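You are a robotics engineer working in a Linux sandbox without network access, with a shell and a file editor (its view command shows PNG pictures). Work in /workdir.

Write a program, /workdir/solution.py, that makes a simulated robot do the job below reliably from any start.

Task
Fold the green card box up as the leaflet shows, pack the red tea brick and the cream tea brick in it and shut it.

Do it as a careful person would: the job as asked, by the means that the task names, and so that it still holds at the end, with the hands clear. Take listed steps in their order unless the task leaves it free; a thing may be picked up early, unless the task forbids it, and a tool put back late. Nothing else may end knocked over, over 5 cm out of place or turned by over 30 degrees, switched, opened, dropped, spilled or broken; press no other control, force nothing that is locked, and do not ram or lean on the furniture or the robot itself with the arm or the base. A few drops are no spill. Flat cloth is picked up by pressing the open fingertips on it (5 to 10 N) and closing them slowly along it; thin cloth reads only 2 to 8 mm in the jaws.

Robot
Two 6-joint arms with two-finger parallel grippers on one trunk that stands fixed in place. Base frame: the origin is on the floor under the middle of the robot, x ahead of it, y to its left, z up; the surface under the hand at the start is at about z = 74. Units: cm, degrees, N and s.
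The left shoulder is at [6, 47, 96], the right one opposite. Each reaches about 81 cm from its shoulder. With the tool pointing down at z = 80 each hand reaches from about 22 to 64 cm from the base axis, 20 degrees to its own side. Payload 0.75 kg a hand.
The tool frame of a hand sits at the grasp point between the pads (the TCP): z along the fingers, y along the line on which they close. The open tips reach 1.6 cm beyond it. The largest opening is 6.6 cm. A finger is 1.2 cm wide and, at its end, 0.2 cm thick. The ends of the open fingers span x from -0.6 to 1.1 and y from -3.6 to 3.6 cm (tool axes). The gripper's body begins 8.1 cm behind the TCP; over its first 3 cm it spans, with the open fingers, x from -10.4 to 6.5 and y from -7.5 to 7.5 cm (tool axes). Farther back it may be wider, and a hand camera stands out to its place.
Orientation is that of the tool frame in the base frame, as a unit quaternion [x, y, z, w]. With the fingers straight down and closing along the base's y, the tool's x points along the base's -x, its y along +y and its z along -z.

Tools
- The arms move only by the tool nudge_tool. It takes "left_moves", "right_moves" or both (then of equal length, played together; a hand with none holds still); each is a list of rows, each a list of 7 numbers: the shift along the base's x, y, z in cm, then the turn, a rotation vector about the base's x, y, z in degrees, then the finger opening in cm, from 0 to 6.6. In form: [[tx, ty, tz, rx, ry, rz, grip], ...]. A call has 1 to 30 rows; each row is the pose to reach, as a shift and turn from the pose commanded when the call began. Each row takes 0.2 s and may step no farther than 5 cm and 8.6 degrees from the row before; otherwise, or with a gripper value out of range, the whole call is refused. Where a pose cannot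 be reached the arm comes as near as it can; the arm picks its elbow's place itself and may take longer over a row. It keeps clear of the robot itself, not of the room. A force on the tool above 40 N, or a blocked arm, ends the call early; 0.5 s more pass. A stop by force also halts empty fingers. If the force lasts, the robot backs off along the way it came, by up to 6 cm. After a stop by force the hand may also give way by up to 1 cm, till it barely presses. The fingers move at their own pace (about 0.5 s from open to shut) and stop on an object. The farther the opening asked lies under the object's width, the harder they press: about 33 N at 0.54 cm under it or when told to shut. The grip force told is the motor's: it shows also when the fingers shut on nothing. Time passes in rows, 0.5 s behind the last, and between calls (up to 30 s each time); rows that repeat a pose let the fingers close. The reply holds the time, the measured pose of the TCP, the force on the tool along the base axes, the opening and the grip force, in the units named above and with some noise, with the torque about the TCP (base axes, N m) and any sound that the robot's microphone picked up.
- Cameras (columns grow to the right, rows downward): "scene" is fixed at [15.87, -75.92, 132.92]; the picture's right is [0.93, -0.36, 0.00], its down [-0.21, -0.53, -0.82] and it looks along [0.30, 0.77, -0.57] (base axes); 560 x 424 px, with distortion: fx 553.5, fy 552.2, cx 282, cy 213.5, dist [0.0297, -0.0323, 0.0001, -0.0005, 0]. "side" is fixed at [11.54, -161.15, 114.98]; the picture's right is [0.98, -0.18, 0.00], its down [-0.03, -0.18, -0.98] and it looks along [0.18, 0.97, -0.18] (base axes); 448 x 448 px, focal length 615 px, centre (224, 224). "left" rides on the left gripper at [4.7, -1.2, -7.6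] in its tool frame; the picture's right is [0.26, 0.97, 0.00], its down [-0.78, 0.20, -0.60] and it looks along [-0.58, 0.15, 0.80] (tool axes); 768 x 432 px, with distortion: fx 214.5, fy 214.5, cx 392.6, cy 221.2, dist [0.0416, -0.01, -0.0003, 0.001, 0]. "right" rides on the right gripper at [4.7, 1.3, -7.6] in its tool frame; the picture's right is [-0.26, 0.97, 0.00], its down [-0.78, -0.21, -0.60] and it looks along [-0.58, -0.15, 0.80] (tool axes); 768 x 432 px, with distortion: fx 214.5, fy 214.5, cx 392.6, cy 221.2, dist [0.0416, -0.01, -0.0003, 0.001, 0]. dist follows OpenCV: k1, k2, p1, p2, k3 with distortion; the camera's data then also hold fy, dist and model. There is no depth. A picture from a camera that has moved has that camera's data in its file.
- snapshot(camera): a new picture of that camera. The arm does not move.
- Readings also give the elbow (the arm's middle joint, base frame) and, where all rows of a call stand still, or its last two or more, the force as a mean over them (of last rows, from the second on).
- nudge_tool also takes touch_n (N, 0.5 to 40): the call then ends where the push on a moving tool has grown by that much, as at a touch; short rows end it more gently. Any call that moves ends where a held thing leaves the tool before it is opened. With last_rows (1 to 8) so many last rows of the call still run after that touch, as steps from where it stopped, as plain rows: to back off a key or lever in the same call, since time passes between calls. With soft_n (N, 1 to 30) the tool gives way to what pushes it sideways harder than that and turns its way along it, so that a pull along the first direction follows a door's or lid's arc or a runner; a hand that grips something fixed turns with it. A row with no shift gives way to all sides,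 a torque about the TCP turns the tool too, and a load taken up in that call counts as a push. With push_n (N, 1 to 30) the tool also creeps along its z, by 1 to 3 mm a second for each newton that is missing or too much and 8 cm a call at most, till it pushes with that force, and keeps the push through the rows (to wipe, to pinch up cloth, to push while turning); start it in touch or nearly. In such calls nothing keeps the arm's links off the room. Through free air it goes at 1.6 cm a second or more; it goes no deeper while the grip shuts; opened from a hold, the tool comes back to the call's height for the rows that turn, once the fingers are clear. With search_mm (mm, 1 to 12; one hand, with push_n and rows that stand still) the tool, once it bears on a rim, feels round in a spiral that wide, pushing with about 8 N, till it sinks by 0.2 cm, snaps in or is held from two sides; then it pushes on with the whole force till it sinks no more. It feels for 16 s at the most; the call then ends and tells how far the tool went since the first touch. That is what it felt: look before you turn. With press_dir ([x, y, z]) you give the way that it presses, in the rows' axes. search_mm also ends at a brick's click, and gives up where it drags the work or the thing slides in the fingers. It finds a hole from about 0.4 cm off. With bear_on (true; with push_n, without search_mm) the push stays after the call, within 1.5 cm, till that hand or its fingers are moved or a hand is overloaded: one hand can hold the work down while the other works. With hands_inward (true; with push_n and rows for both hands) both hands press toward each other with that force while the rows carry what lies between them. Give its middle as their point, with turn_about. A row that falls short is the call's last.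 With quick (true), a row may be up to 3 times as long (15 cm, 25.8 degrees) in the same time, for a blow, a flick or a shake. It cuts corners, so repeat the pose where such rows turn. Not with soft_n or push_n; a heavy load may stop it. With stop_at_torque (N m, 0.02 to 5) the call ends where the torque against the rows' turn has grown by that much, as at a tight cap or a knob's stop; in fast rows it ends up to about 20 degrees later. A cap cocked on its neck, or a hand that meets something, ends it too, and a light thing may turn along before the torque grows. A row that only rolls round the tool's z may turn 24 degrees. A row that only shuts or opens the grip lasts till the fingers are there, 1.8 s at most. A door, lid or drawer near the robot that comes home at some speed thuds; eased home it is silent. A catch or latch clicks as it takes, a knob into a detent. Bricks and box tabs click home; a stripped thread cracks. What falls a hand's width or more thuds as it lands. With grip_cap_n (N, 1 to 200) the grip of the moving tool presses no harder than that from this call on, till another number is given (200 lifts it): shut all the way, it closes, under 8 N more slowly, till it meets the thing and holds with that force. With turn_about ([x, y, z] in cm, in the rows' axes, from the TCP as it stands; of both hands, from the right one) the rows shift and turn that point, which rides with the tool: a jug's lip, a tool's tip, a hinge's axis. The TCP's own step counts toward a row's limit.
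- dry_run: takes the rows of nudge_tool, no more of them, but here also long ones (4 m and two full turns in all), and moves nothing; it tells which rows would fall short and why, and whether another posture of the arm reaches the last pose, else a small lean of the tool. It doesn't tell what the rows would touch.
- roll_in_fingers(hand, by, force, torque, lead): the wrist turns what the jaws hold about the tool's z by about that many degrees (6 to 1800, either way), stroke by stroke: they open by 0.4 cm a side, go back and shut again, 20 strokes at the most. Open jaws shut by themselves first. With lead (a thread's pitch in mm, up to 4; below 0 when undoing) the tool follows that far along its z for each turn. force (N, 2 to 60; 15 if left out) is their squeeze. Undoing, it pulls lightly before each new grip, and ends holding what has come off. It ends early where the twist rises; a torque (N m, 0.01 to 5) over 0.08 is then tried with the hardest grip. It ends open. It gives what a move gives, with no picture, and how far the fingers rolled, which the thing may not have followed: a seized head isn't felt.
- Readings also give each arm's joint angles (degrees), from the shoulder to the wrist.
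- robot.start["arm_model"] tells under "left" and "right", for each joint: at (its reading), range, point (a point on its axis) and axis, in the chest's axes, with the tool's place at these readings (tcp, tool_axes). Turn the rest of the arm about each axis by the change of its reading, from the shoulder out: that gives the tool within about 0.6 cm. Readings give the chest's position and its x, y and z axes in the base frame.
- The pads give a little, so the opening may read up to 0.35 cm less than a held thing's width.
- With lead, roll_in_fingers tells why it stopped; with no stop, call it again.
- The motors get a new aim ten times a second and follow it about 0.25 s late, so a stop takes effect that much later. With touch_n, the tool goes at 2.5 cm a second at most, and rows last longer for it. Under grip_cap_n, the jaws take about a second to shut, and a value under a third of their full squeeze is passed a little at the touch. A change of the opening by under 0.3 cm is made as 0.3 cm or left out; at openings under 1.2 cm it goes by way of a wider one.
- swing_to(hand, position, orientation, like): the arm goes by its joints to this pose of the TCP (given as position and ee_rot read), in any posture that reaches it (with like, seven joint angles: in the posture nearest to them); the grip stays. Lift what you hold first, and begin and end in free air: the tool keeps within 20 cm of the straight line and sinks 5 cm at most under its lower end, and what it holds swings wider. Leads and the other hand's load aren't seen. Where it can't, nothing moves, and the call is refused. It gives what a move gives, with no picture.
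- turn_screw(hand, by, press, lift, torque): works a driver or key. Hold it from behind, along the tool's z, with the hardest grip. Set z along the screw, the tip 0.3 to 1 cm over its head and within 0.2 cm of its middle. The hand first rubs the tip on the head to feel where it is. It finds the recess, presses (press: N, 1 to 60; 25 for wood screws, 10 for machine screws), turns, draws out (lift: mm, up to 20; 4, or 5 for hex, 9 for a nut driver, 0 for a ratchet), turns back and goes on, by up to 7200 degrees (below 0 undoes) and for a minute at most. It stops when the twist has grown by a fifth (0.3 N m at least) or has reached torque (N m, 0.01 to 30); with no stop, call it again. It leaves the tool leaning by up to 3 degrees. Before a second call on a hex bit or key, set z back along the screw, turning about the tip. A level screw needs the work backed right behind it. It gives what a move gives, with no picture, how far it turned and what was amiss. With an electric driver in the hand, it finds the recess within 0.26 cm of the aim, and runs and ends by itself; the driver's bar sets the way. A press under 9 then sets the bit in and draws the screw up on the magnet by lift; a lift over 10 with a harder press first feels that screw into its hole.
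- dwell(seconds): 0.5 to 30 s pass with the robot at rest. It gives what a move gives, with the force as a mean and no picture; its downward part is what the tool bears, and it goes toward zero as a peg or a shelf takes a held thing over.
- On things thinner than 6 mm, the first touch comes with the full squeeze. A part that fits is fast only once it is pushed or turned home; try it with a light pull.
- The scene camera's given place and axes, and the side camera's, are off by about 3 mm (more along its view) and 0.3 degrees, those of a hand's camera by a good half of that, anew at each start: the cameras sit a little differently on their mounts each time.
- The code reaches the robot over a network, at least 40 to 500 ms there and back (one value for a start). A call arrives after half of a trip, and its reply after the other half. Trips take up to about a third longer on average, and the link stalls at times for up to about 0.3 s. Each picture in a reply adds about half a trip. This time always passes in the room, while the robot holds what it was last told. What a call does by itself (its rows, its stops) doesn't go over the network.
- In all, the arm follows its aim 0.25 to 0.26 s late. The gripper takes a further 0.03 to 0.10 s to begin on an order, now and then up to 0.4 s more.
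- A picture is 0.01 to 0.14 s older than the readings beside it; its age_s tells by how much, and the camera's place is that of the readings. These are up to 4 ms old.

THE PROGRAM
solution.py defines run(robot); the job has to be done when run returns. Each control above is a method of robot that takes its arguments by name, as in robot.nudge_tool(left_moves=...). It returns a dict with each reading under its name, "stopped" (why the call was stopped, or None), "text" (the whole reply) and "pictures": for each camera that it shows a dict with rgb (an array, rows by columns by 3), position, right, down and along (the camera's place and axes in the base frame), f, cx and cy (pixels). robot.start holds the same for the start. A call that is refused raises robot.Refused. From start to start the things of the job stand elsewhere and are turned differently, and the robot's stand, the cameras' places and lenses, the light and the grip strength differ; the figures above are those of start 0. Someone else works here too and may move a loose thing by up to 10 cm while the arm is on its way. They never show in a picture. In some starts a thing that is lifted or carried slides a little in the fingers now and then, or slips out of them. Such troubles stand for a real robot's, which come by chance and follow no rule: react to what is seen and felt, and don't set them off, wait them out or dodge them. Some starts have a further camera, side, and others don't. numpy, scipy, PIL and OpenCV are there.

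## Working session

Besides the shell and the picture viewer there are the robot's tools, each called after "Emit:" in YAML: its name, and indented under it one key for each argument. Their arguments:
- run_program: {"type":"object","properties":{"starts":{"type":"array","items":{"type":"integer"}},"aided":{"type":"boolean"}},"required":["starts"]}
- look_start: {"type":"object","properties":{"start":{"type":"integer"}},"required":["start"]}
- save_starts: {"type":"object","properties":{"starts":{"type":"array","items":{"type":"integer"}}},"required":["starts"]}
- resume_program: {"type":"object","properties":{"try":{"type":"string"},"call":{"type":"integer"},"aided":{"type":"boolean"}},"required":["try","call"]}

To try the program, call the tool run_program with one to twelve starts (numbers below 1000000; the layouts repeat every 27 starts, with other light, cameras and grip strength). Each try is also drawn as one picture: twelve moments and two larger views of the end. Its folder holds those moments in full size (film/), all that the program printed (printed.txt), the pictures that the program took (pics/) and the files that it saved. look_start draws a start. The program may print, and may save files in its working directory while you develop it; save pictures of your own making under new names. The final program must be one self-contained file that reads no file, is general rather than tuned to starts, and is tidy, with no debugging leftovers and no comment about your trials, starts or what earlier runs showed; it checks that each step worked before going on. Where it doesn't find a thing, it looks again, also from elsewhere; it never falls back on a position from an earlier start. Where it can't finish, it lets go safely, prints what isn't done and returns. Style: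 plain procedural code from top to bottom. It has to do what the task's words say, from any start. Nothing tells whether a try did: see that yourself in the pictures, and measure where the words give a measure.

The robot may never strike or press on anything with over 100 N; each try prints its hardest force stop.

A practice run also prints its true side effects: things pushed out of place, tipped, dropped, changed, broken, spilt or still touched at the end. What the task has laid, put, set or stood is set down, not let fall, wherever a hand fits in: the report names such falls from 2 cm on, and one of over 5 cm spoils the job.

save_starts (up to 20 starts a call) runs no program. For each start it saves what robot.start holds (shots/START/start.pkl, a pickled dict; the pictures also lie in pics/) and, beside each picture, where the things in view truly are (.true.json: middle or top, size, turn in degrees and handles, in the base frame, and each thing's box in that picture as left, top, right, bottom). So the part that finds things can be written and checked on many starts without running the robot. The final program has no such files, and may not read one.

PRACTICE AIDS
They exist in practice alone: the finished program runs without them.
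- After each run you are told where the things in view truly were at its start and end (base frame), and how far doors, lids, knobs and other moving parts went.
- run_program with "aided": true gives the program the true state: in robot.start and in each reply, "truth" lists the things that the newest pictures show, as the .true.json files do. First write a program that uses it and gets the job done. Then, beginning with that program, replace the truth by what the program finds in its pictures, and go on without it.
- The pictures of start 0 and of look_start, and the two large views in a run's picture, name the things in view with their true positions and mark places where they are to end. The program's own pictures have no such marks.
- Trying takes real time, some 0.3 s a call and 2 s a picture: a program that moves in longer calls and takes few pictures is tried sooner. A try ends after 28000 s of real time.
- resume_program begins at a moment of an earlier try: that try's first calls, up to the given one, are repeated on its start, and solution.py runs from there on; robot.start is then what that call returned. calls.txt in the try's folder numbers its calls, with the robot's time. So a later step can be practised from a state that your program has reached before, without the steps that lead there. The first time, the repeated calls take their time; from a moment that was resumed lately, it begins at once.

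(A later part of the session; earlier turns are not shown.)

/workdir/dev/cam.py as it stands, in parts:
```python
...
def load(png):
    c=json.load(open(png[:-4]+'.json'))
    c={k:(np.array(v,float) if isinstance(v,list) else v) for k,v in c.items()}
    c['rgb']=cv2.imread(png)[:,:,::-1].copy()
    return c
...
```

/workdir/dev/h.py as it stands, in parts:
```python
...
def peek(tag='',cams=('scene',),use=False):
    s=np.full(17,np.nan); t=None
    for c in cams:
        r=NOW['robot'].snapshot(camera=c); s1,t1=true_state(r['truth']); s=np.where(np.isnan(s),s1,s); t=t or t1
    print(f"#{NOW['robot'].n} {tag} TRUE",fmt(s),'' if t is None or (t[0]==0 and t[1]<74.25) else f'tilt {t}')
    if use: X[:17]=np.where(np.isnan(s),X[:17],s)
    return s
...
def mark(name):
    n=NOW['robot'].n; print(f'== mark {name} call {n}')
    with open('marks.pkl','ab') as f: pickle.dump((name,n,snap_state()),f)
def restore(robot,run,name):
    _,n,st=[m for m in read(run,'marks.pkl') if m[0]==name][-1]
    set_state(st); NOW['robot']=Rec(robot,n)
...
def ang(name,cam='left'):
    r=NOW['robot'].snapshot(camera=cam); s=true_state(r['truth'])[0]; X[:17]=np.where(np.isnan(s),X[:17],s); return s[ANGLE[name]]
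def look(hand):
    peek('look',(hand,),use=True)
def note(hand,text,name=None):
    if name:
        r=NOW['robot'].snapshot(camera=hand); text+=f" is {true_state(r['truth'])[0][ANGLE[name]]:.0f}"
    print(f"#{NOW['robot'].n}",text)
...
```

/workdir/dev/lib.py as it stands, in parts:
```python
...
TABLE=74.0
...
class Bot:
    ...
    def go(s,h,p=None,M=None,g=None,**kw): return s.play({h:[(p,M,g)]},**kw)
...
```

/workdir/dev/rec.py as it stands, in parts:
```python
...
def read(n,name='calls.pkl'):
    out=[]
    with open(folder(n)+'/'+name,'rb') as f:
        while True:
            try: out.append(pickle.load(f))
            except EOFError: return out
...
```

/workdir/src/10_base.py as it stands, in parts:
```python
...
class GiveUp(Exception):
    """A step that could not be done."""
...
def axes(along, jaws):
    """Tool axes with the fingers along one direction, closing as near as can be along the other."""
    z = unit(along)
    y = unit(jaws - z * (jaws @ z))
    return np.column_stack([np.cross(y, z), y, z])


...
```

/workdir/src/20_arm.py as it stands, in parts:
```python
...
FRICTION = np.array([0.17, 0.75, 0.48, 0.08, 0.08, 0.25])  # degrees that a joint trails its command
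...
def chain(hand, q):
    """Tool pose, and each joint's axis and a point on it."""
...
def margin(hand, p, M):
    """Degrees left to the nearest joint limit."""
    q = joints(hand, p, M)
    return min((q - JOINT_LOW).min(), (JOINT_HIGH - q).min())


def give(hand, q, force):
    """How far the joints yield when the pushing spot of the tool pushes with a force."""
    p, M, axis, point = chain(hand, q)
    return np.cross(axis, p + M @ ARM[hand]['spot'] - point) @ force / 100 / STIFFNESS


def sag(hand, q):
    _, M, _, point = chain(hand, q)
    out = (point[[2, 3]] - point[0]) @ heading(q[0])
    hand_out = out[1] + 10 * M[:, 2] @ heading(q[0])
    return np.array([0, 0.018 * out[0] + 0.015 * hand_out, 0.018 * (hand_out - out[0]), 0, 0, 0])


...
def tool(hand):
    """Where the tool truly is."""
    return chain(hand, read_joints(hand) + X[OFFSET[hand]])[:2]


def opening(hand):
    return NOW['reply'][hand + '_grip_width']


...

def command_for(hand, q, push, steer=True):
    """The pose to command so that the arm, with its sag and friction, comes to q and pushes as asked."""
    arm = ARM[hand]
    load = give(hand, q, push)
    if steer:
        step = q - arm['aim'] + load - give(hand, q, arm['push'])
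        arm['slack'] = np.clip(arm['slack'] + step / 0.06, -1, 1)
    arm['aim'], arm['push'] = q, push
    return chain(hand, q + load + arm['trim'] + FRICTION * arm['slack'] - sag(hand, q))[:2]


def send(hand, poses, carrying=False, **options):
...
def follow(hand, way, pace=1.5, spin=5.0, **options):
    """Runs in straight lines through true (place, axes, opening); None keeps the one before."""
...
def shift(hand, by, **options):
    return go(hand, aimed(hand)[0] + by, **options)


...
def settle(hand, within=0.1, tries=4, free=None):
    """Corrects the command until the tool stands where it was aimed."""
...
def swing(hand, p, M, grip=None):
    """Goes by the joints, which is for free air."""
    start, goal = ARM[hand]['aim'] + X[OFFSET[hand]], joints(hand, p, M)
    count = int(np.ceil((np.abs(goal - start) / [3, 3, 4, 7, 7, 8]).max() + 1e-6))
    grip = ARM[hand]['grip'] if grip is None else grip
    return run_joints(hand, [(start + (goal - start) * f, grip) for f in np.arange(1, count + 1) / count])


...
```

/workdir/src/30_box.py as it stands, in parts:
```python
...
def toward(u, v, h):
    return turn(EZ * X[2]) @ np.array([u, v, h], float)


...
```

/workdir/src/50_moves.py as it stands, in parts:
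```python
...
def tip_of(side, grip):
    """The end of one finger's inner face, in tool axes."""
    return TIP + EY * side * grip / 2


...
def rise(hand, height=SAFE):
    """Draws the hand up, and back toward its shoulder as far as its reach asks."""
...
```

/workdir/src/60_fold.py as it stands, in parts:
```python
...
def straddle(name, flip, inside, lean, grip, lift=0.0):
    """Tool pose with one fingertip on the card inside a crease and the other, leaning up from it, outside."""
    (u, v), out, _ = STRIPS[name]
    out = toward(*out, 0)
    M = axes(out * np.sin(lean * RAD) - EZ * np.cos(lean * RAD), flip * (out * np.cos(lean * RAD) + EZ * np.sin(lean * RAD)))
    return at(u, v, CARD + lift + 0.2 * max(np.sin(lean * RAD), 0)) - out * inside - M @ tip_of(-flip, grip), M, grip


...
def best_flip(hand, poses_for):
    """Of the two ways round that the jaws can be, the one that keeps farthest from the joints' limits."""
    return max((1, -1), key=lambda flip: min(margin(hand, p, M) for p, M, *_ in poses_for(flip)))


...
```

View /workdir/start0/pics/000_scene.png

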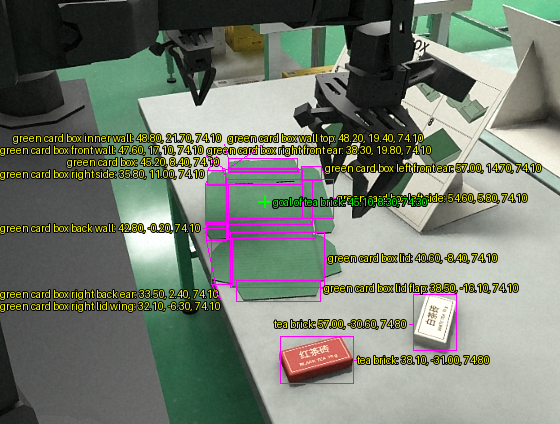

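```bash
cd /workdir; ls; ls runs; ls runs/022_start20 runs/022_start20/pics | head -40; cat src/40_see.py; cat dev/rec.py dev/show.py
```

```text
dev
pics
runs
shots
solution.py
src
start0
v.png
003_start0
004_start0
005_start0
006_start15
007_start22
008_start22
009_start22
010_start22
011_start15
011_start22
012_start20
013_start20
014_start20
015_start20
016_start20
017_start20
018_start20
019_start20
020_start20
021_start20
022_start20
023_start20
024_start20
025_start20
026_start20
027_start20
runs/022_start20:
calls.pkl
calls.txt
film
film.png
pics
printed.txt
solution.py

runs/022_start20/pics:
024_left.json
024_left.png
027_left.json
027_left.png
028_left.json
028_left.png
037_left.json
037_left.png
040_left.json
040_left.png
042_left.json
042_left.png
044_left.json
044_left.png
047_left.json
047_left.png
050_left.json
050_left.png
053_left.json
053_left.png
055_left.json
055_left.png
058_left.json
058_left.png
061_left.json
061_left.png
064_left.json
064_left.png
066_left.json
066_left.png
# ---------------------------------------------------------------- seeing

def take(name):
    picture = NOW['robot'].snapshot(camera=name)['pictures'][name]
    return make_view(name, picture)


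def make_view(name, picture):
    """A picture with its camera's data and with the arms' readings."""
    left, _, right = np.linalg.svd(np.column_stack([picture['right'], picture['down'], picture['along']]))
    smooth = cv2.GaussianBlur(picture['rgb'].astype('f4'), (0, 0), 0.7)
    green = (smooth[..., 1] - 0.5 * (smooth[..., 0] + smooth[..., 2])) / (smooth[..., 1] + 12)
    view = dict(name=name, rgb=picture['rgb'], green=green, place=np.array(picture['position'], float), axes=left @ right,
                focal=np.array([picture['f'], picture.get('fy', picture['f'])]), middle=np.array([picture['cx'], picture['cy']]),
                dist=picture.get('dist', np.zeros(5)), joints={hand: read_joints(hand) for hand in HANDS})
    view['hidden'] = robot_mask(view)
    return view


def camera_pose(view, state):
    """The camera's true place and axes, and how it moves with each unknown (turn in rad, shift at the origin)."""
    name, place, M = view['name'], view['place'], view['axes']
    moves = np.zeros((6, len(state)))
    if name in HANDS:
        p0, M0 = chain(name, view['joints'][name])[:2]
        p1, M1, axis, point = chain(name, view['joints'][name] + state[OFFSET[name]])
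        place, M = p1 + M1 @ M0.T @ (place - p0), M1 @ M0.T @ M
        moves[:, OFFSET[name]] = np.vstack([axis.T, np.cross(point, axis).T]) * RAD
    mount = state[MOUNT[name]]
    moves[:, MOUNT[name]] = np.block([[np.zeros((3, 3)), M * RAD], [M, np.cross(place, M.T).T * RAD]])
    if len(state) > len(X):
        moves[:, len(X):] = moves[:, MOUNT[name]]
        mount = mount + state[len(X):]
    return place + M @ mount[:3], M @ turn(mount[3:]), moves


def project(view, camera, points):
    d = (points - camera[0]) @ camera[1]
    x, y = d[..., 0] / np.maximum(d[..., 2], 1e-3), d[..., 1] / np.maximum(d[..., 2], 1e-3)
    k1, k2, p1, p2, k3 = view['dist']
    r2 = np.minimum(x * x + y * y, 4.6)
    bulge = 1 + k1 * r2 + k2 * r2 ** 2 + k3 * r2 ** 3
    return view['middle'] + view['focal'] * np.stack([x * bulge + 2 * p1 * x * y + p2 * (r2 + 2 * x * x),
                                                      y * bulge + p1 * (r2 + 2 * y * y) + 2 * p2 * x * y], -1)


def block(xs, ys, zs):
    return [(x, y, z) for x in xs for y in ys for z in zs]


def hand_hulls(grip):
    """Corners of convex pieces that hold the fingers and the gripper's body, in tool axes."""
    hulls = []
    for side in (1, -1):
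        cuts = [block(xs, side * (grip / 2 + np.array(ys)), [z]) for z, xs, ys in (
            (1.5, (-0.15, 1.05), (-0.08, 0.15)), (-4.0, (-1.3, 2.3), (0.15, 2.2)),
            (-5.2, (-1.5, 3.05), (0.15, 2.6)), (-8.3, (-1.6, 3.05), (0.2, 2.7)))]
        hulls += [cuts[0] + cuts[1], cuts[1] + cuts[2] + cuts[3]]
    hulls += [block((-3.0, 3.0), (-7.5, 7.5), (-8.1, -11.0)), block((-3.0, 3.0), (-4.0, 4.0), (-11.0, -20.0)),
              block((-10.4, -3.0), (-2.5, 2.5), (-8.6, -14.5)), block((3.0, 6.5), (-2.8, 2.8), (-7.4, -12.0))]
    return [np.array(hull) for hull in hulls]


def robot_mask(view):
    """Where the robot's own parts may be in the picture."""
    camera, hulls = camera_pose(view, X), []
    for hand in HANDS:
        p, M, _, point = chain(hand, view['joints'][hand] + X[OFFSET[hand]])
        pieces = [p + hull @ M.T for hull in hand_hulls(opening(hand))]
        cube = np.array(block(*[(-3.0, 3.0)] * 3))
        links = [np.vstack([a + cube, b + cube]) for a, b in (point[1:3], point[2:4])]
        hulls += pieces[:4] if hand == view['name'] else pieces + links
    mask = np.zeros(view['green'].shape, 'u1')
    for hull in hulls:
        i, j = np.triu_indices(len(hull), 1)
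        f = np.linspace(0, 1, 7)[:, None, None]
        points = (hull[i] * (1 - f) + hull[j] * f).reshape(-1, 3)
        points = points[(points - camera[0]) @ camera[1][:, 2] > 0.3]
        if len(points) > 2:
            cv2.fillConvexPoly(mask, cv2.convexHull(np.clip(project(view, camera, points), -3000, 3000).astype('i4')), 1)
    return cv2.dilate(mask, np.ones((9, 9), 'u1'))


def edges_in_view(view, state):
    """The cut edges that the camera sees: their panel, pixel, outward normal and its change with each unknown."""
    camera = camera_pose(view, state)
    turns, shifts = panel_frames(state)
    eye = np.einsum('kji,kj->ki', turns, camera[0] - shifts)
    face = np.sign(eye[:, 2]) * CARD / 2
    own = turns[EDGE_PANEL]
    points = np.einsum('nij,nj->ni', own, np.column_stack([EDGE_POINT, face[EDGE_PANEL]])) + shifts[EDGE_PANEL]
    out = np.einsum('nij,nj->ni', own[:, :, :2], EDGE_OUT)
    pixels = project(view, camera, points)
    slope = (project(view, camera, points[:, None] + 0.01 * np.eye(3)) - pixels[:, None]) / 0.01
    normal = np.einsum('ni,nij->nj', np.cross(own[:, :, 2], out), slope)[:, ::-1] * [-1, 1]
    normal /= np.linalg.norm(normal, axis=1, keepdims=True) + 1e-9
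    width = np.einsum('ni,nij,nj->n', out, slope, normal)
    normal *= np.sign(width)[:, None]
    seen = ((points - camera[0]) @ camera[1][:, 2] > 1.5) & (np.abs(width) > 0.9)
    seen &= (pixels > 3).all(1) & (pixels < np.array(view['green'].shape[::-1]) - 4).all(1)
    seen[seen] = view['hidden'][pixels[seen, 1].astype(int), pixels[seen, 0].astype(int)] == 0
    for k, name in enumerate(NAMES):
        local = (points - shifts[k]) @ turns[k]
        near, far = eye[k, 2] - face[k], local[:, 2] - face[k]
        behind = np.flatnonzero(seen & (EDGE_PANEL != k) & (far * near < -0.02 * abs(near)))
        if len(behind):
            crossing = eye[k, :2] + (local[behind, :2] - eye[k, :2]) * (near / (near - far[behind]))[:, None]
            seen[behind[inside(PANELS[name][3], crossing)]] = False
    moves = -camera[2]
    moves[3:5, :2] = np.eye(2)
    moves[:, 2] = np.r_[EZ, np.cross(shifts[0], EZ)] * RAD
    for k, name in enumerate(NAMES[1:], 1):
        axis = turns[k] @ [*PANELS[name][2], 0]
        moves[:, 2 + k] = np.r_[axis, np.cross(shifts[k] + turns[k] @ [*PANELS[name][1], 0], axis)] * RAD
    pull = np.einsum('nij,nj->ni', slope[seen], normal[seen])
    change = np.hstack([np.cross(points[seen], pull), pull]) @ moves
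    change[:, 3:17] *= MOVED_BY[EDGE_PANEL[seen]]
    return EDGE_PANEL[seen], pixels[seen], normal[seen], change


def find_edges(view, pixels, normal, reach):
    """How far along each normal the green ends, and whether it does so within reach."""
    step = 0.5 if reach.max() < 12 else 1.0
    k = round(1.5 / step)
    along = np.arange(-reach.max() - 2.5, reach.max() + 2.6, step)
    line = (pixels[:, None] + along[None, :, None] * normal[:, None]).astype('f4')
    green = cv2.remap(view['green'], line[..., 0], line[..., 1], cv2.INTER_LINEAR, borderMode=cv2.BORDER_REPLICATE)
    hidden = cv2.remap(view['hidden'], line[..., 0], line[..., 1], cv2.INTER_NEAREST, borderValue=1) > 0
    fall, along = green[:, :-2 * k] - green[:, 2 * k:], along[k:-k]
    fall[hidden[:, :-2 * k] | hidden[:, 2 * k:]] = 0
    peak = (fall >= np.roll(fall, 1, 1)) & (fall > np.roll(fall, -1, 1)) & (fall > 0.05) & (green[:, :-2 * k] > 0.075)
    score = np.where(peak & (np.abs(along) <= reach[:, None]), np.minimum(fall, 0.125), 0)
    score *= np.exp(-0.7 * (along / reach[:, None]) ** 2)
    best, rows = np.clip(score.argmax(1), 1, len(along) - 2), np.arange(len(pixels))
    a, b, c = fall[rows, best - 1], fall[rows, best], fall[rows, best + 1]
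    return along[best] + step * np.clip(0.5 * (a - c) / np.minimum(a - 2 * b + c, -1e-6), -0.5, 0.5), score[rows, best] > 0


def fit(view, guess):
    """Fits the model's edges to one picture. Gives the state, its covariance, and the edges met and seen."""
    prior = np.r_[X, np.zeros(6)]
    cov = np.diag(np.r_[np.zeros(len(X)), [0.03] * 3, [0.08] * 3] ** 2)
    cov[:len(X), :len(X)] = COV
    weight = np.linalg.inv(cov)
    state, info = np.r_[guess, np.zeros(6)], weight
    for share in (1, 0.7, 0.5, 0.3, 0.15, 0.07, 0, 0):
        panel, pixels, normal, change = edges_in_view(view, state)
        if len(panel) < 10:
            return X, COV, np.zeros(len(NAMES)), np.ones(len(NAMES))
        reach = np.clip(2.2 * share * np.sqrt(((change @ cov) * change).sum(1)), 3, 50)
        offset, found = find_edges(view, pixels, normal, reach)
        step, spread = np.zeros(len(state)), np.maximum(reach / 4, 0.6)
        for _ in range(4):
            trust = found / (1 + ((offset - change @ step) / spread) ** 2) ** 2 / (2 * spread) ** 2
            info = change.T @ (trust[:, None] * change) + weight
            step = np.linalg.solve(info, change.T @ (trust * offset) - weight @ (state - prior))
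        state = state + step
    met = found & (np.abs(offset - change @ step) < 1.2)
    return (state[:len(X)], np.linalg.inv(info)[:len(X), :len(X)],
            np.bincount(panel[met], minlength=len(NAMES)), np.bincount(panel, minlength=len(NAMES)))


def update(view, tries=6):
    """Improves what is known by a picture, if the model fits it."""
    chance, spread, best = np.random.default_rng(0), np.linalg.cholesky(COV), None
    for k in range(tries):
        result = fit(view, X + (spread @ chance.normal(size=len(X)) if k else 0))
        if best is None or result[2].sum() > best[2].sum():
            best = result
        if best[2].sum() > 0.75 * best[3].sum():
            break
    good = best[2].sum() > max(0.45 * best[3].sum(), 15)
    if good:
        X[:], COV[:] = best[0], (best[1] + best[1].T) / 2
    NOW['fit'] = best[2], best[3]
    return good


def doubt(index, by):
    """Allows for a change in part of the state."""
    index = np.arange(len(X))[index]
    COV[index, index] += np.square(by)


import pickle,glob,os,json,sys,io,cv2,numpy as np,time
def pack(r):
    r=dict(r)
    if r.get('pictures'): r['pictures']={k:dict(v,rgb=cv2.imencode('.png',v['rgb'],[cv2.IMWRITE_PNG_COMPRESSION,1])[1]) for k,v in r['pictures'].items()}
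    return r
def unpack(r):
    r=dict(r)
    if r.get('pictures'): r['pictures']={k:dict(v,rgb=cv2.imdecode(v['rgb'],1)) for k,v in r['pictures'].items()}
    return r
def folder(n):
    n=str(n).split('_'); return sorted(glob.glob(f'/workdir/runs/{int(n[0]):03d}_start'+(n[1] if n[1:] else '*')))[0]
def read(n,name='calls.pkl'):
    out=[]
    with open(folder(n)+'/'+name,'rb') as f:
        while True:
            try: out.append(pickle.load(f))
            except EOFError: return out
class Rec:
    """records every reply; numbering goes on from n"""
    def __init__(s,robot,n=0):
        s.rb=robot; s.Refused=robot.Refused; s.n=n; s.f=open('calls.pkl','wb'); s.start=robot.start
        for k in range(n): s.keep(('old',{},{}))
        s.keep(('start',{},pack(s.start)))
    def keep(s,x): pickle.dump(x,s.f); s.f.flush()
    def __getattr__(s,name):
        def call(**kw):
            r=getattr(s.rb,name)(**kw); s.n+=1; s.keep((name,kw,pack(r))); return r
        return call
import sys; sys.path.insert(0,'/workdir/dev')
from rec import *
# show.py RUN cams idx... [-s scale] [-c cols] [-r x0,y0,x1,y1] [-f firstcall]
a=sys.argv[1:]
def opt(k,d):
    if k in a:
        i=a.index(k); v=a[i+1]; del a[i:i+2]; return v
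    return d
sc=float(opt('-s',1)); cols=int(opt('-c',2)); crop=opt('-r',None); out=opt('-o','/workdir/v.png'); first=int(opt('-f',0)); last=int(opt('-l',99999))
L=[(n,x) for n,x in enumerate(read(a[0])) if x[0]=='snapshot' and x[1]['camera'] in a[1].split(',') and first<=n<=last]
if a[2:]: L=[(n,x) for n,x in L if str(n) in a[2:]]
ims=[]
for n,x in L:
    cam=x[1]['camera']; im=unpack(x[2])['pictures'][cam]['rgb'][:,:,::-1]
    if cam in('left','right'): im=im[::-1,::-1]
    if crop: x0,y0,x1,y1=map(int,crop.split(',')); im=im[y0:y1,x0:x1]
    im=cv2.resize(im,None,fx=sc,fy=sc,interpolation=cv2.INTER_CUBIC if sc>1 else cv2.INTER_AREA)
    cv2.putText(im,f'#{n}',(4,16),0,0.55,(0,255,255),2); ims.append(im)
H=max(i.shape[0] for i in ims); Wd=max(i.shape[1] for i in ims)
ims=[cv2.copyMakeBorder(i,0,H-i.shape[0],0,Wd-i.shape[1],0) for i in ims]
while len(ims)%cols: ims.append(ims[0]*0)
cv2.imwrite(out,np.vstack([np.hstack(ims[i:i+cols]) for i in range(0,len(ims),cols)]))
print([n for n,x in L])
```

```bash
cd /workdir; cat > solution.py <<'EOF'
import sys; sys.path.insert(0,'/workdir/dev')
from h import *
def tips(h,flip):
    p,M=tool(h); g=opening(h)
    return p+M@tip_of(-flip,g), p+M@tip_of(flip,g)
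def lift(h,name,a,cap,push,clear=0.03,top=45):
    (u,v),o,L=STRIPS[name]; out=toward(*o,0)
    flip=best_flip(h,lambda f:[straddle(name,f,2,l,6) for l in (0,25,48)])
    def ori(l): return straddle(name,flip,0,l,0)[1]
    def show(tag):
        i,t=tips(h,flip); A=ang(name,h); c=at(u,v,0)
        print(f"  #{NOW['robot'].n} {tag} in {(i-c)@out:.2f},{i[2]-74:.2f} out {(t-c)@out:.2f},{t[2]-74:.2f} g {opening(h)} f {NOW['reply'][h+'_finger_force']} F {np.round(NOW['reply'][h+'_ft_force'])} ang {A:.1f}")
    g=a+L+0.5; lean=-5.5
    print(name,a,cap,push,clear)
    rise(h,TABLE+7); swing(h,*straddle(name,flip,a,lean,g,6))
    go(h,*straddle(name,flip,a,lean,g,0.9)); settle(h,0.1)
    ARM[h]['spot']=tip_of(flip,g)
    p,M,_=straddle(name,flip,a,lean,g,0); p[2]+=74-(p+M@tip_of(flip,g))[2]
    go(h,p,M,push=-EZ*6,rest=2); show('A')
    i,t=tips(h,flip); z0=t[2]; pivot=t.copy(); pivot[2]=74
    for k in range(8):
        lean+=1.0; M=ori(lean); ARM[h]['spot']=tip_of(0,g)
        go(h,pivot-M@tip_of(flip,g),M,push=-EZ*7,rest=1)
        i,t=tips(h,flip); print(f'    {lean} {i[2]-74:.3f} {t[2]-74:.3f}',end='')
        if t[2]>z0+0.025: break
        z0=min(z0,t[2])
    print()
    lean-=(t[2]-z0-clear)/g/RAD
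    pivot=i.copy(); pivot[2]=74+CARD; M=ori(lean); ARM[h]['spot']=tip_of(-flip,g)
    go(h,pivot-M@tip_of(-flip,g),M,push=-EZ*push,rest=1); show('B')
    g=a+L-0.1
    go(h,pivot-M@tip_of(-flip,g),M,0,grip_cap_n=cap,rest=1); show('shut')
    for l in (lean+8,15,25,35,45):
        if l>top or opening(h)<L-1.2: break
        g=opening(h); pivot=tips(h,flip)[0]; pivot[2]=74+CARD; ARM[h]['spot']=tip_of(-flip,g)
        follow(h,[(pivot-ori(x)@tip_of(-flip,g),ori(x),0) for x in np.linspace(lean,l,5)[1:]]); lean=l; show(f'l{l:.0f}')
    go(h,grip=6.6,grip_cap_n=200,push=-EZ*3); shift(h,EZ*6,push=(0,0,0)); go(h,M=ori(0)); peek('after',(h,),True)
def run(robot):
    restore(robot,19,'cal'); h='left'
    lift(h,'side-',1.2,12,14); lift(h,'side+',0.6,14,16); lift(h,'wing-',1.0,12,14); lift(h,'wing+',0.5,10,14); lift(h,'flap',1.0,16,16)
EOF
```

```text
(no output)
```

Emit:
resume_program:
  try: "runs/019_start20"
  call: 17
  aided: true

```text
start 20: the program ran to its end; ended at 197 s after 115 calls; force stops 0; side effects: none; picture: runs/028_start20/film.png
truly, at the start (base frame, cm): green card box middle [40.9, 8.6, 74.1], turned 14.0 degrees; tea brick middle [40.4, -22.4, 74.8], turned -54.0 degrees; green card box inside top [40.9, 8.8, 74.3], turned 14.0 degrees; tea brick middle [54.5, -25.3, 74.8], turned -113.0 degrees; green card box inner wall middle [44.2, -4.7, 74.1], turned to 0.0 degrees (shut 90.0, open 0.0); green card box left side middle [31.5, 6.4, 74.1], turned to 0.0 degrees (shut 90.0, open 0.0); green card box left front ear middle [33.7, -2.5, 74.1], turned to -0.0 degrees (shut 90.0, open 0.0); green card box wall top middle [43.6, -2.4, 74.1], turned to -0.0 degrees (shut 90.0, open 0.0); green card box left back ear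 middle [29.4, 15.0, 74.1], turned to 0.0 degrees (shut 90.0, open 0.0); green card box front wall middle [43.1, -0.1, 74.1], turned to -0.0 degrees (shut 90.0, open 0.0); green card box back wall middle [38.8, 17.4, 74.1], turned to -0.0 degrees (shut 90.0, open 0.0); green card box left lid wing middle [28.3, 23.8, 74.1], turned to 0.0 degrees (shut 90.0, open 0.0); green card box right front ear middle [52.5, 2.1, 74.1], turned to -0.0 degrees (shut 90.0, open 0.0); green card box lid middle [36.8, 25.6, 74.1], turned to 0.0 degrees (shut 90.0, open 0.0); green card box right side middle [50.4, 10.9, 74.1], turned to 0.0 degrees (shut 90.0, open 0.0); green card box right back ear middle [48.3, 19.6, 74.1], turned to 0.0 degrees (shut 90.0, open 0.0)
truly, at the end (base frame, cm): green card box middle [41.9, 6.1, 74.2], turned 16.0 degrees; tea brick middle [40.4, -22.4, 74.8], turned -54.0 degrees; green card box inside top [41.8, 6.2, 74.3], turned 16.0 degrees; tea brick middle [54.5, -25.3, 74.8], turned -113.0 degrees; green card box lid flap middle [35.1, 30.5, 74.7], turned to 21.1 degrees (shut 90.0, open 0.0); green card box lid middle [37.2, 22.9, 74.2], turned to -0.1 degrees (shut 90.0, open 0.0); green card box left lid wing middle [28.7, 20.8, 74.2], turned to 0.2 degrees (shut 90.0, open 0.0); green card box right lid wing middle [45.5, 25.5, 74.2], turned to 0.1 degrees (shut 90.0, open 0.0); green card box back wall middle [39.4, 14.7, 74.2], turned to 0.0 degrees (shut 90.0, open 0.0); green card box left back ear middle [30.2, 12.1, 74.6], turned to -0.0 degrees (shut 90.0, open 0.0); green card box right back ear middle [48.8, 17.3, 74.2], turned to 0.1 degrees (shut 90.0, open 0.0); green card box left side middle [32.5, 3.5, 74.6], turned to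 11.9 degrees (shut 90.0, open 0.0); green card box right side middle [51.2, 8.7, 74.2], turned to 0.3 degrees (shut 90.0, open 0.0); green card box left front ear middle [35.0, -5.3, 74.6], turned to -0.0 degrees (shut 90.0, open 0.0); green card box front wall middle [44.3, -2.6, 74.2], turned to 0.0 degrees (shut 90.0, open 0.0); green card box right front ear middle [53.6, -0.1, 74.2], turned to 1.2 degrees (shut 90.0, open 0.0)
truly, parts that move: green card box inner wall turns from 90 (shut) to 0 (open) degrees: 0 at the start, 0 to 0 on the way, 0 at the end; green card box left side turns from 90 (shut) to 0 (open) degrees: 0 at the start, 0 to 33.9 on the way, 11.9 at the end; green card box left front ear turns from 90 (shut) to 0 (open) degrees: -0 at the start, -0 to -0 on the way, -0 at the end; green card box wall top turns from 90 (shut) to 0 (open) degrees: -0 at the start, -0 to -0 on the way, 0 at the end; green card box left back ear turns from 90 (shut) to 0 (open) degrees: 0 at the start, 0 to 0 on the way, -0 at the end; green card box front wall turns from 90 (shut) to 0 (open) degrees: -0 at the start, -0 to 0.1 on the way, 0 at the end; green card box back wall turns from 90 (shut) to 0 (open) degrees: -0 at the start, -0 to 0.1 on the way, 0 at the end; green card box left lid wing turns from 90 (shut) to 0 (open) degrees: 0 at the start, 0 to 9.9 on the way, 0.2 at the end
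1.20,0.33 out 3.73,1.68 g 5.11 f 9.9 F [-6.  5. 16.] ang 23.5
  #37 l25 in -0.86,0.37 out 3.37,2.37 g 4.68 f 5.9 F [-2.  1. 14.] ang 11.9
  #39 l35 in -0.27,0.49 out -0.27,0.49 g 0.0 f 25.8 F [ 1. -0.  2.] ang 11.9
#43 after TRUE (42.02,8.24,-76.7) s-=12 
side+ 0.6 14 16 0.03
  #49 A in -0.63,0.57 out 4.61,0.07 g 5.26 f 0.0 F [-6.  3.  8.] ang 0.0
    -4.5 0.487 0.061    -3.5 0.367 0.060    -2.5 0.328 0.067    -1.5 0.316 0.162
  #55 B in -0.62,0.31 out 4.68,0.12 g 5.3 f 0.3 F [ 5. -3. 15.] ang 0.0
  #57 shut in -0.20,0.33 out 4.13,0.18 g 4.33 f 7.3 F [ 7. -6.  8.] ang 1.6
  #59 l6 in 0.65,0.33 out 2.28,0.48 g 1.64 f 0.5 F [ 1. -2.  9.] ang -0.0
#63 after TRUE (41.06,8.26,-76.5) s-=12 
wing- 1.0 12 14 0.03
  #67 A in -0.95,0.44 out 3.91,-0.02 g 4.88 f 0.0 F [-1.  1. 11.] ang 0.0
    -4.5 0.361 -0.011    -3.5 0.261 -0.023    -2.5 0.261 0.046
  #72 B in -0.98,0.25 out 3.89,0.02 g 4.88 f 0.0 F [-1. -0. 18.] ang 0.1
  #74 shut in -0.93,0.24 out 3.08,0.05 g 4.02 f 8.5 F [-3.  3. 18.] ang 0.0
  #76 l5 in -0.91,0.29 out 3.05,0.65 g 3.98 f 10.5 F [-6.  5. 19.] ang 9.9
  #78 l15 in -0.97,0.31 out 1.33,0.91 g 2.38 f 0.4 F [1. 2. 7.] ang 0.1
  #80 l25 in -0.55,0.35 out -0.55,0.35 g 0.0 f 0.1 F [-4.  2.  8.] ang 0.1
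#84 after TRUE (42.78,7.94,-76.7) s-=12 
wing+ 0.5 10 14 0.03
  #90 A in -0.62,0.49 out 3.68,0.06 g 4.33 f 0.1 F [-0.  1. 11.] ang 0.0
    -4.5 0.426 0.069    -3.5 0.324 0.065    -2.5 0.331 0.133
  #95 B in -0.68,0.32 out 3.72,0.09 g 4.41 f 0.8 F [-5.  2. 11.] ang 0.0
  #97 shut in -0.21,0.32 out 3.61,0.16 g 3.82 f 5.0 F [ 6. -1.  4.] ang 1.6
  #99 l5 in 0.43,0.34 out 3.42,0.58 g 3.0 f 8.8 F [ 4. -2.  5.] ang 8.8
  #101 l15 in 0.53,0.35 out 2.00,0.74 g 1.52 f 0.1 F [ 3. -2.  1.] ang 0.0
#105 after TRUE (41.68,7.42,-74.1) s-=12 
flap 1.0 16 16 0.03
  #111 A in -0.88,0.45 out 3.74,0.02 g 4.64 f 0.6 F [ 1.  1. 10.] ang 0.1
    -4.5 0.386 0.023    -3.5 0.282 0.019    -2.5 0.288 0.090
  #116 B in -0.89,0.28 out 3.75,0.06 g 4.64 f 0.0 F [ 1.  0. 16.] ang 0.1
  #118 shut in -0.88,0.25 out 3.06,0.07 g 3.94 f 15.8 F [-4.  4. 20.] ang 0.6
  #120 l5 in -0.72,0.27 out 3.04,0.63 g 3.78 f 15.3 F [-5.  4. 16.] ang 10.2
  #122 l15 in -0.00,0.36 out 2.92,1.20 g 3.04 f 16.9 F [-4.  5. 14.] ang 19.7
  #124 l25 in 0.00,0.37 out 2.73,1.63 g 3.0 f 16.7 F [-6.  5. 18.] ang 28.4
  #126 l35 in -0.02,0.41 out 2.44,2.12 g 3.0 f 15.6 F [-4.  4. 18.] ang 38.3
  #128 l45 in -0.05,0.47 out 2.04,2.57 g 2.96 f 14.6 F [-6.  6. 18.] ang 48.7
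#132 after TRUE (41.86,6.06,-74.4) flap=21 s-=12
```

```bash
cd /workdir; head -12 runs/028_start20/printed.txt; python dev/show.py 28 left 26 30 32 34 120 124 128 -s 2.2 -r 240,100,520,260 -c 2 2>&1 | tail -1; python dev/show.py 28 left -f 20 -l 38 -s 2 -r 230,110,530,290 -c 2
```

```text
side- 1.2 12 14 0.03
  #24 A in -1.24,0.53 out 4.58,-0.03 g 5.85 f 0.1 F [-2.  3. 12.] ang 0.0
    -4.5 0.443 -0.028    -3.5 0.294 -0.057    -2.5 0.252 -0.006
  #29 B in -1.30,0.25 out 4.55,-0.05 g 5.85 f 0.1 F [-0.  2. 17.] ang 0.0
  #31 shut in -1.27,0.26 out 3.98,0.02 g 5.26 f 9.4 F [-6.  7. 18.] ang 0.5
  #33 l5 in -1.22,0.30 out 3.94,0.78 g 5.19 f 9.9 F [-3.  4. 17.] ang 11.0
  #35 l15 in -1.20,0.33 out 3.73,1.68 g 5.11 f 9.9 F [-6.  5. 16.] ang 23.5
  #37 l25 in -0.86,0.37 out 3.37,2.37 g 4.68 f 5.9 F [-2.  1. 14.] ang 11.9
  #39 l35 in -0.27,0.49 out -0.27,0.49 g 0.0 f 25.8 F [ 1. -0.  2.] ang 11.9
#43 after TRUE (42.02,8.24,-76.7) s-=12 
side+ 0.6 14 16 0.03
  #49 A in -0.63,0.57 out 4.61,0.07 g 5.26 f 0.0 F [-6.  3.  8.] ang 0.0
[120, 124, 128]
[24, 29, 31, 33, 35, 37]
```

View /workdir/v.png

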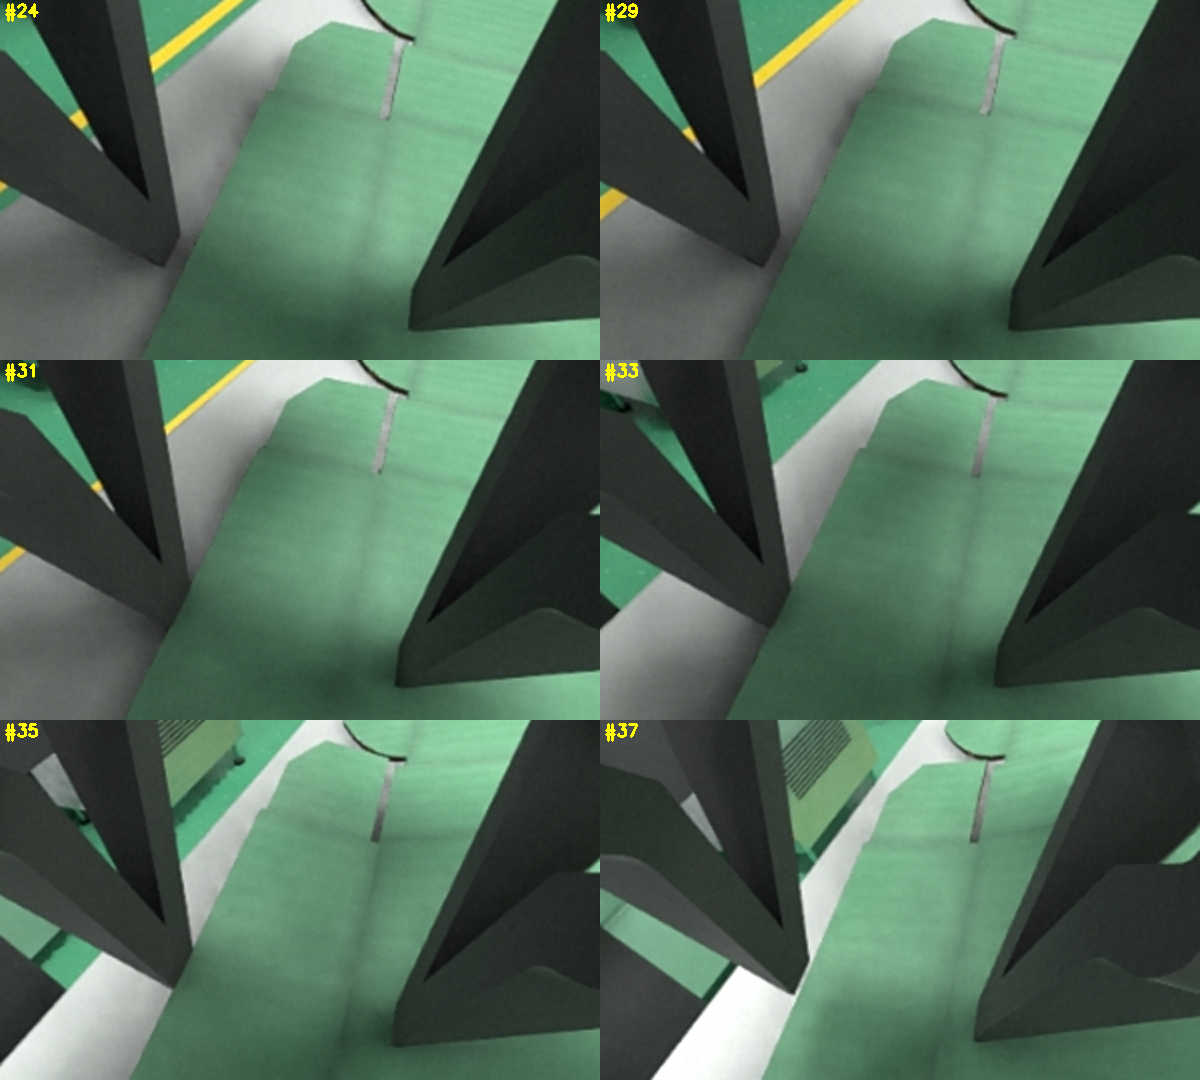

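```bash
cd /workdir; python - <<'EOF'
import re
s=open('src/20_arm.py').read()
s=s.replace("""    arm['aim'], arm['push'] = q, push
    return chain(hand, q + load + arm['trim'] + FRICTION * arm['slack'] - sag(hand, q))[:2]
""","""    arm['aim'], arm['push'] = q, push
    slack = np.where(arm['slack'] * load < -0.1, 0, arm['slack'])
    return chain(hand, q + load + arm['trim'] + FRICTION * slack - sag(hand, q))[:2]
""").replace("""def command_for(hand, q, push, steer=True):""","def command_for(hand, q, push):").replace("""    if steer:
        step = q - arm['aim'] + load - give(hand, q, arm['push'])
        arm['slack'] = np.clip(arm['slack'] + step / 0.06, -1, 1)
""","""    step = q - arm['aim'] + load - give(hand, q, arm['push'])
    arm['slack'] = np.clip(arm['slack'] + step / 0.06, -1, 1)
""")
open('src/20_arm.py','w').write(s)
EOF
cat > src/60_fold.py <<'EOF'
# ---------------------------------------------------------------- folding panels that lie on the table

# panel: the middle of its crease, the way out to its edge, its width
STRIPS = {'flap': ((-23.8, 0), (-1, 0), 3.2)}
for tag, sign in SIGN.items():
    STRIPS['side' + tag] = ((0, sign * 7.65), (0, sign), 4.15)
    STRIPS['wing' + tag] = ((-18.4, sign * 7.2), (0, sign), 3.35)
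MOST_LEAN = 47


def ray(angle):
    return np.array([np.cos(angle * RAD), np.sin(angle * RAD)])


def straddle(name, flip, inset, lean, grip, lift=0.0):
    """Tool pose with one fingertip on the card inside a crease and the other, leaning up from it, outside."""
    (u, v), out, _ = STRIPS[name]
    out, (cos, sin) = toward(*out, 0), ray(lean)
    M = axes(out * sin - EZ * cos, flip * (out * cos + EZ * sin))
    return at(u, v, CARD + lift + 0.2 * max(sin, 0)) - out * inset - M @ tip_of(-flip, grip), M, grip


def span(name, inset, lean, angle):
    """The opening at which the outer finger holds the panel at an angle."""
    to_crease = np.array([inset, -CARD / 2 - 0.2 * max(np.sin(lean * RAD), 0)])
    if angle > lean + 85:
        return (CARD / 2 + to_crease @ ray(angle - 90)) / (ray(lean) @ ray(angle - 90))
    edge = to_crease + STRIPS[name][2] * ray(angle) + CARD / 2 * ray(angle - 90)
    return edge @ ray(lean) - 0.087 * edge @ ray(lean + 90)


def best_flip(hand, poses_for):
    """Of the two ways round that the jaws can be, the one that keeps farthest from the joints' limits."""
    return max((1, -1), key=lambda flip: min(margin(hand, p, M) for p, M, *_ in poses_for(flip)))


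def fingertip(hand, side):
    p, M = tool(hand)
    return p + M @ tip_of(side, opening(hand))


def feel_flat_edge(hand, name, flip, inset, grip):
    """Rolls on the outer fingertip, which stands on the table, till the inner one lands. Gives that lean."""
    lean, lowest = -(CARD / grip) / RAD - 3, np.inf
    for _ in range(9):
        ARM[hand]['spot'] = tip_of(0, grip)
        go(hand, *straddle(name, flip, inset, lean, grip, -CARD - grip * np.sin(lean * RAD)), push=-EZ * 6)
        height = fingertip(hand, flip)[2]
        if height > lowest + 0.025:
            break
        lean, lowest = lean + 1, min(lowest, height)
    return lean - max(height - lowest - 0.02, 0) / grip / RAD


def prise(hand, name, flip):
    """Grips from the card inside the crease to the panel's edge, and turns the hand up about the inner fingertip."""
    width, rest = STRIPS[name][2], X[ANGLE[name]]
    flat = rest < 6
    inset = 1.2 if flat else min(5.8 - width * np.cos(rest * RAD), 1.2 + rest / 16)
    lean = -5.5 if flat else 0
    wide = min(span(name, inset, 0, rest) + 0.6, 6.6)
    go(hand, *straddle(name, flip, inset, lean, wide, width * np.sin(rest * RAD) + 0.9), pace=2.0)
    settle(hand, 0.12)
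    if flat:
        lean = feel_flat_edge(hand, name, flip, inset, wide)
    ARM[hand]['spot'] = tip_of(-flip, wide)
    go(hand, *straddle(name, flip, inset, lean, wide), push=-EZ * 17)
    chords = np.array([[inset, -CARD] + width * ray(angle) for angle in np.arange(rest, 110, 5)])
    depth = chords[0] @ ray(lean + 90)
    spans = np.sqrt((chords ** 2).sum(1) - depth ** 2)
    leans = (np.arctan2(chords[:, 1], chords[:, 0]) - np.arctan2(depth, spans)) / RAD
    way = [(*straddle(name, flip, inset, lean, grip)[:2], 0 if flat else max(grip - 1.2, 0))
           for lean, grip in zip(leans, spans) if lean < MOST_LEAN]
    go(hand, *way[0], grip_cap_n=15 if flat else 12, rest=3)
    caught = opening(hand)
    follow(hand, way[1:], spin=6)
    note(hand, f'prise {name} rest {rest:.0f} a {inset:.1f} lean {lean:.1f} span {spans[0]:.2f}->{spans[len(way) - 1]:.2f} got {caught}->{opening(hand)} want {rest + 5 * len(way) - 5:.0f}', name)
    let_spring(hand, name, flip, inset, leans[len(way) - 1])


def bend_over(hand, name, flip, goal):
    """The inner fingertip holds the card down while the outer finger takes the panel over toward it."""
    width, rest = STRIPS[name][2], X[ANGLE[name]]
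    inset = min(width + 0.6, 6.0 - width * np.cos(rest * RAD))
    way = []
    for angle in np.linspace(rest, goal, 20):
        x, y = 0.8 * width * ray(angle) + CARD * ray(angle - 90) + [inset, 0]
        lean = min(np.arctan2(y, x) / RAD, (angle - rest) * 0.9, MOST_LEAN)
        grip = span(name, inset, lean, angle)
        if angle > lean + 85 and np.linalg.norm(grip * ray(lean) - [inset, 0]) < 0.62 * width:
            break
        way.append((lean, grip))
    wide = min(way[0][1] + 0.7, 6.6)
    go(hand, *straddle(name, flip, inset, 0, wide, width + 0.6), pace=2.0)
    settle(hand, 0.15)
    ARM[hand]['spot'] = tip_of(-flip, wide)
    go(hand, *straddle(name, flip, inset, 0, wide), push=-EZ * 13)
    ARM[hand]['spot'] = tip_of(-flip, 1.0)
    follow(hand, [straddle(name, flip, inset, lean, grip) for lean, grip in way], push=-EZ * 19, grip_cap_n=25, rest=8)
    note(hand, f'bend {name} rest {rest:.0f} a {inset:.1f} lean {way[-1][0]:.0f} span {way[0][1]:.2f}->{way[-1][1]:.2f} got {opening(hand)} want {angle:.0f}', name)
    follow(hand, [straddle(name, flip, inset, lean, grip) for lean, grip in way[:len(way) // 2:-2]], push=-EZ * 12, rest=0)
    let_spring(hand, name, flip, inset, way[len(way) // 2][0])


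def let_spring(hand, name, flip, inset, lean):
    """Opens with the inner fingertip still down, and rises."""
    follow(hand, [straddle(name, flip, inset, lean, grip) for grip in np.linspace(opening(hand), 6.6, 5)[1:]],
           push=-EZ * 7, grip_cap_n=200, rest=0)
    follow(hand, [straddle(name, flip, inset, lean, 6.6, 0.5)], push=(0, 0, 0), rest=0)
    follow(hand, [straddle(name, flip, inset, lean, 6.6, 5.5), straddle(name, flip, 3.0, 0, 6.6, 6)], pace=2.0, spin=7)


def fold_strip(hand, name, goal, enough):
    """Bends a panel up to an angle, so that it springs back to no less than enough."""
    flip = best_flip(hand, lambda flip: [straddle(name, flip, 2, lean, 6) for lean in (0, 25, MOST_LEAN)])
    swing(hand, *straddle(name, flip, 3.0, 0, 6.6, 6))
    for attempt in range(6):
        look(hand)
        if X[ANGLE[name]] >= enough:
            return
        if X[ANGLE[name]] < 42:
            prise(hand, name, flip)
        else:
            bend_over(hand, name, flip, goal)
    raise GiveUp(f'the {name} is not folded')
EOF
cat > solution.py <<'EOF'
import sys; sys.path.insert(0,'/workdir/dev')
from h import *
def run(robot):
    restore(robot,19,'cal'); h='left'
    for name,goal,enough in (('side-',145,79),('side+',145,79),('wing-',155,84),('wing+',155,84),('flap',175,95)):
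        try: fold_strip(h,name,goal,enough)
        except GiveUp as e: print(e)
        mark(name); rise(h)
EOF
```

```text
(no output)
```

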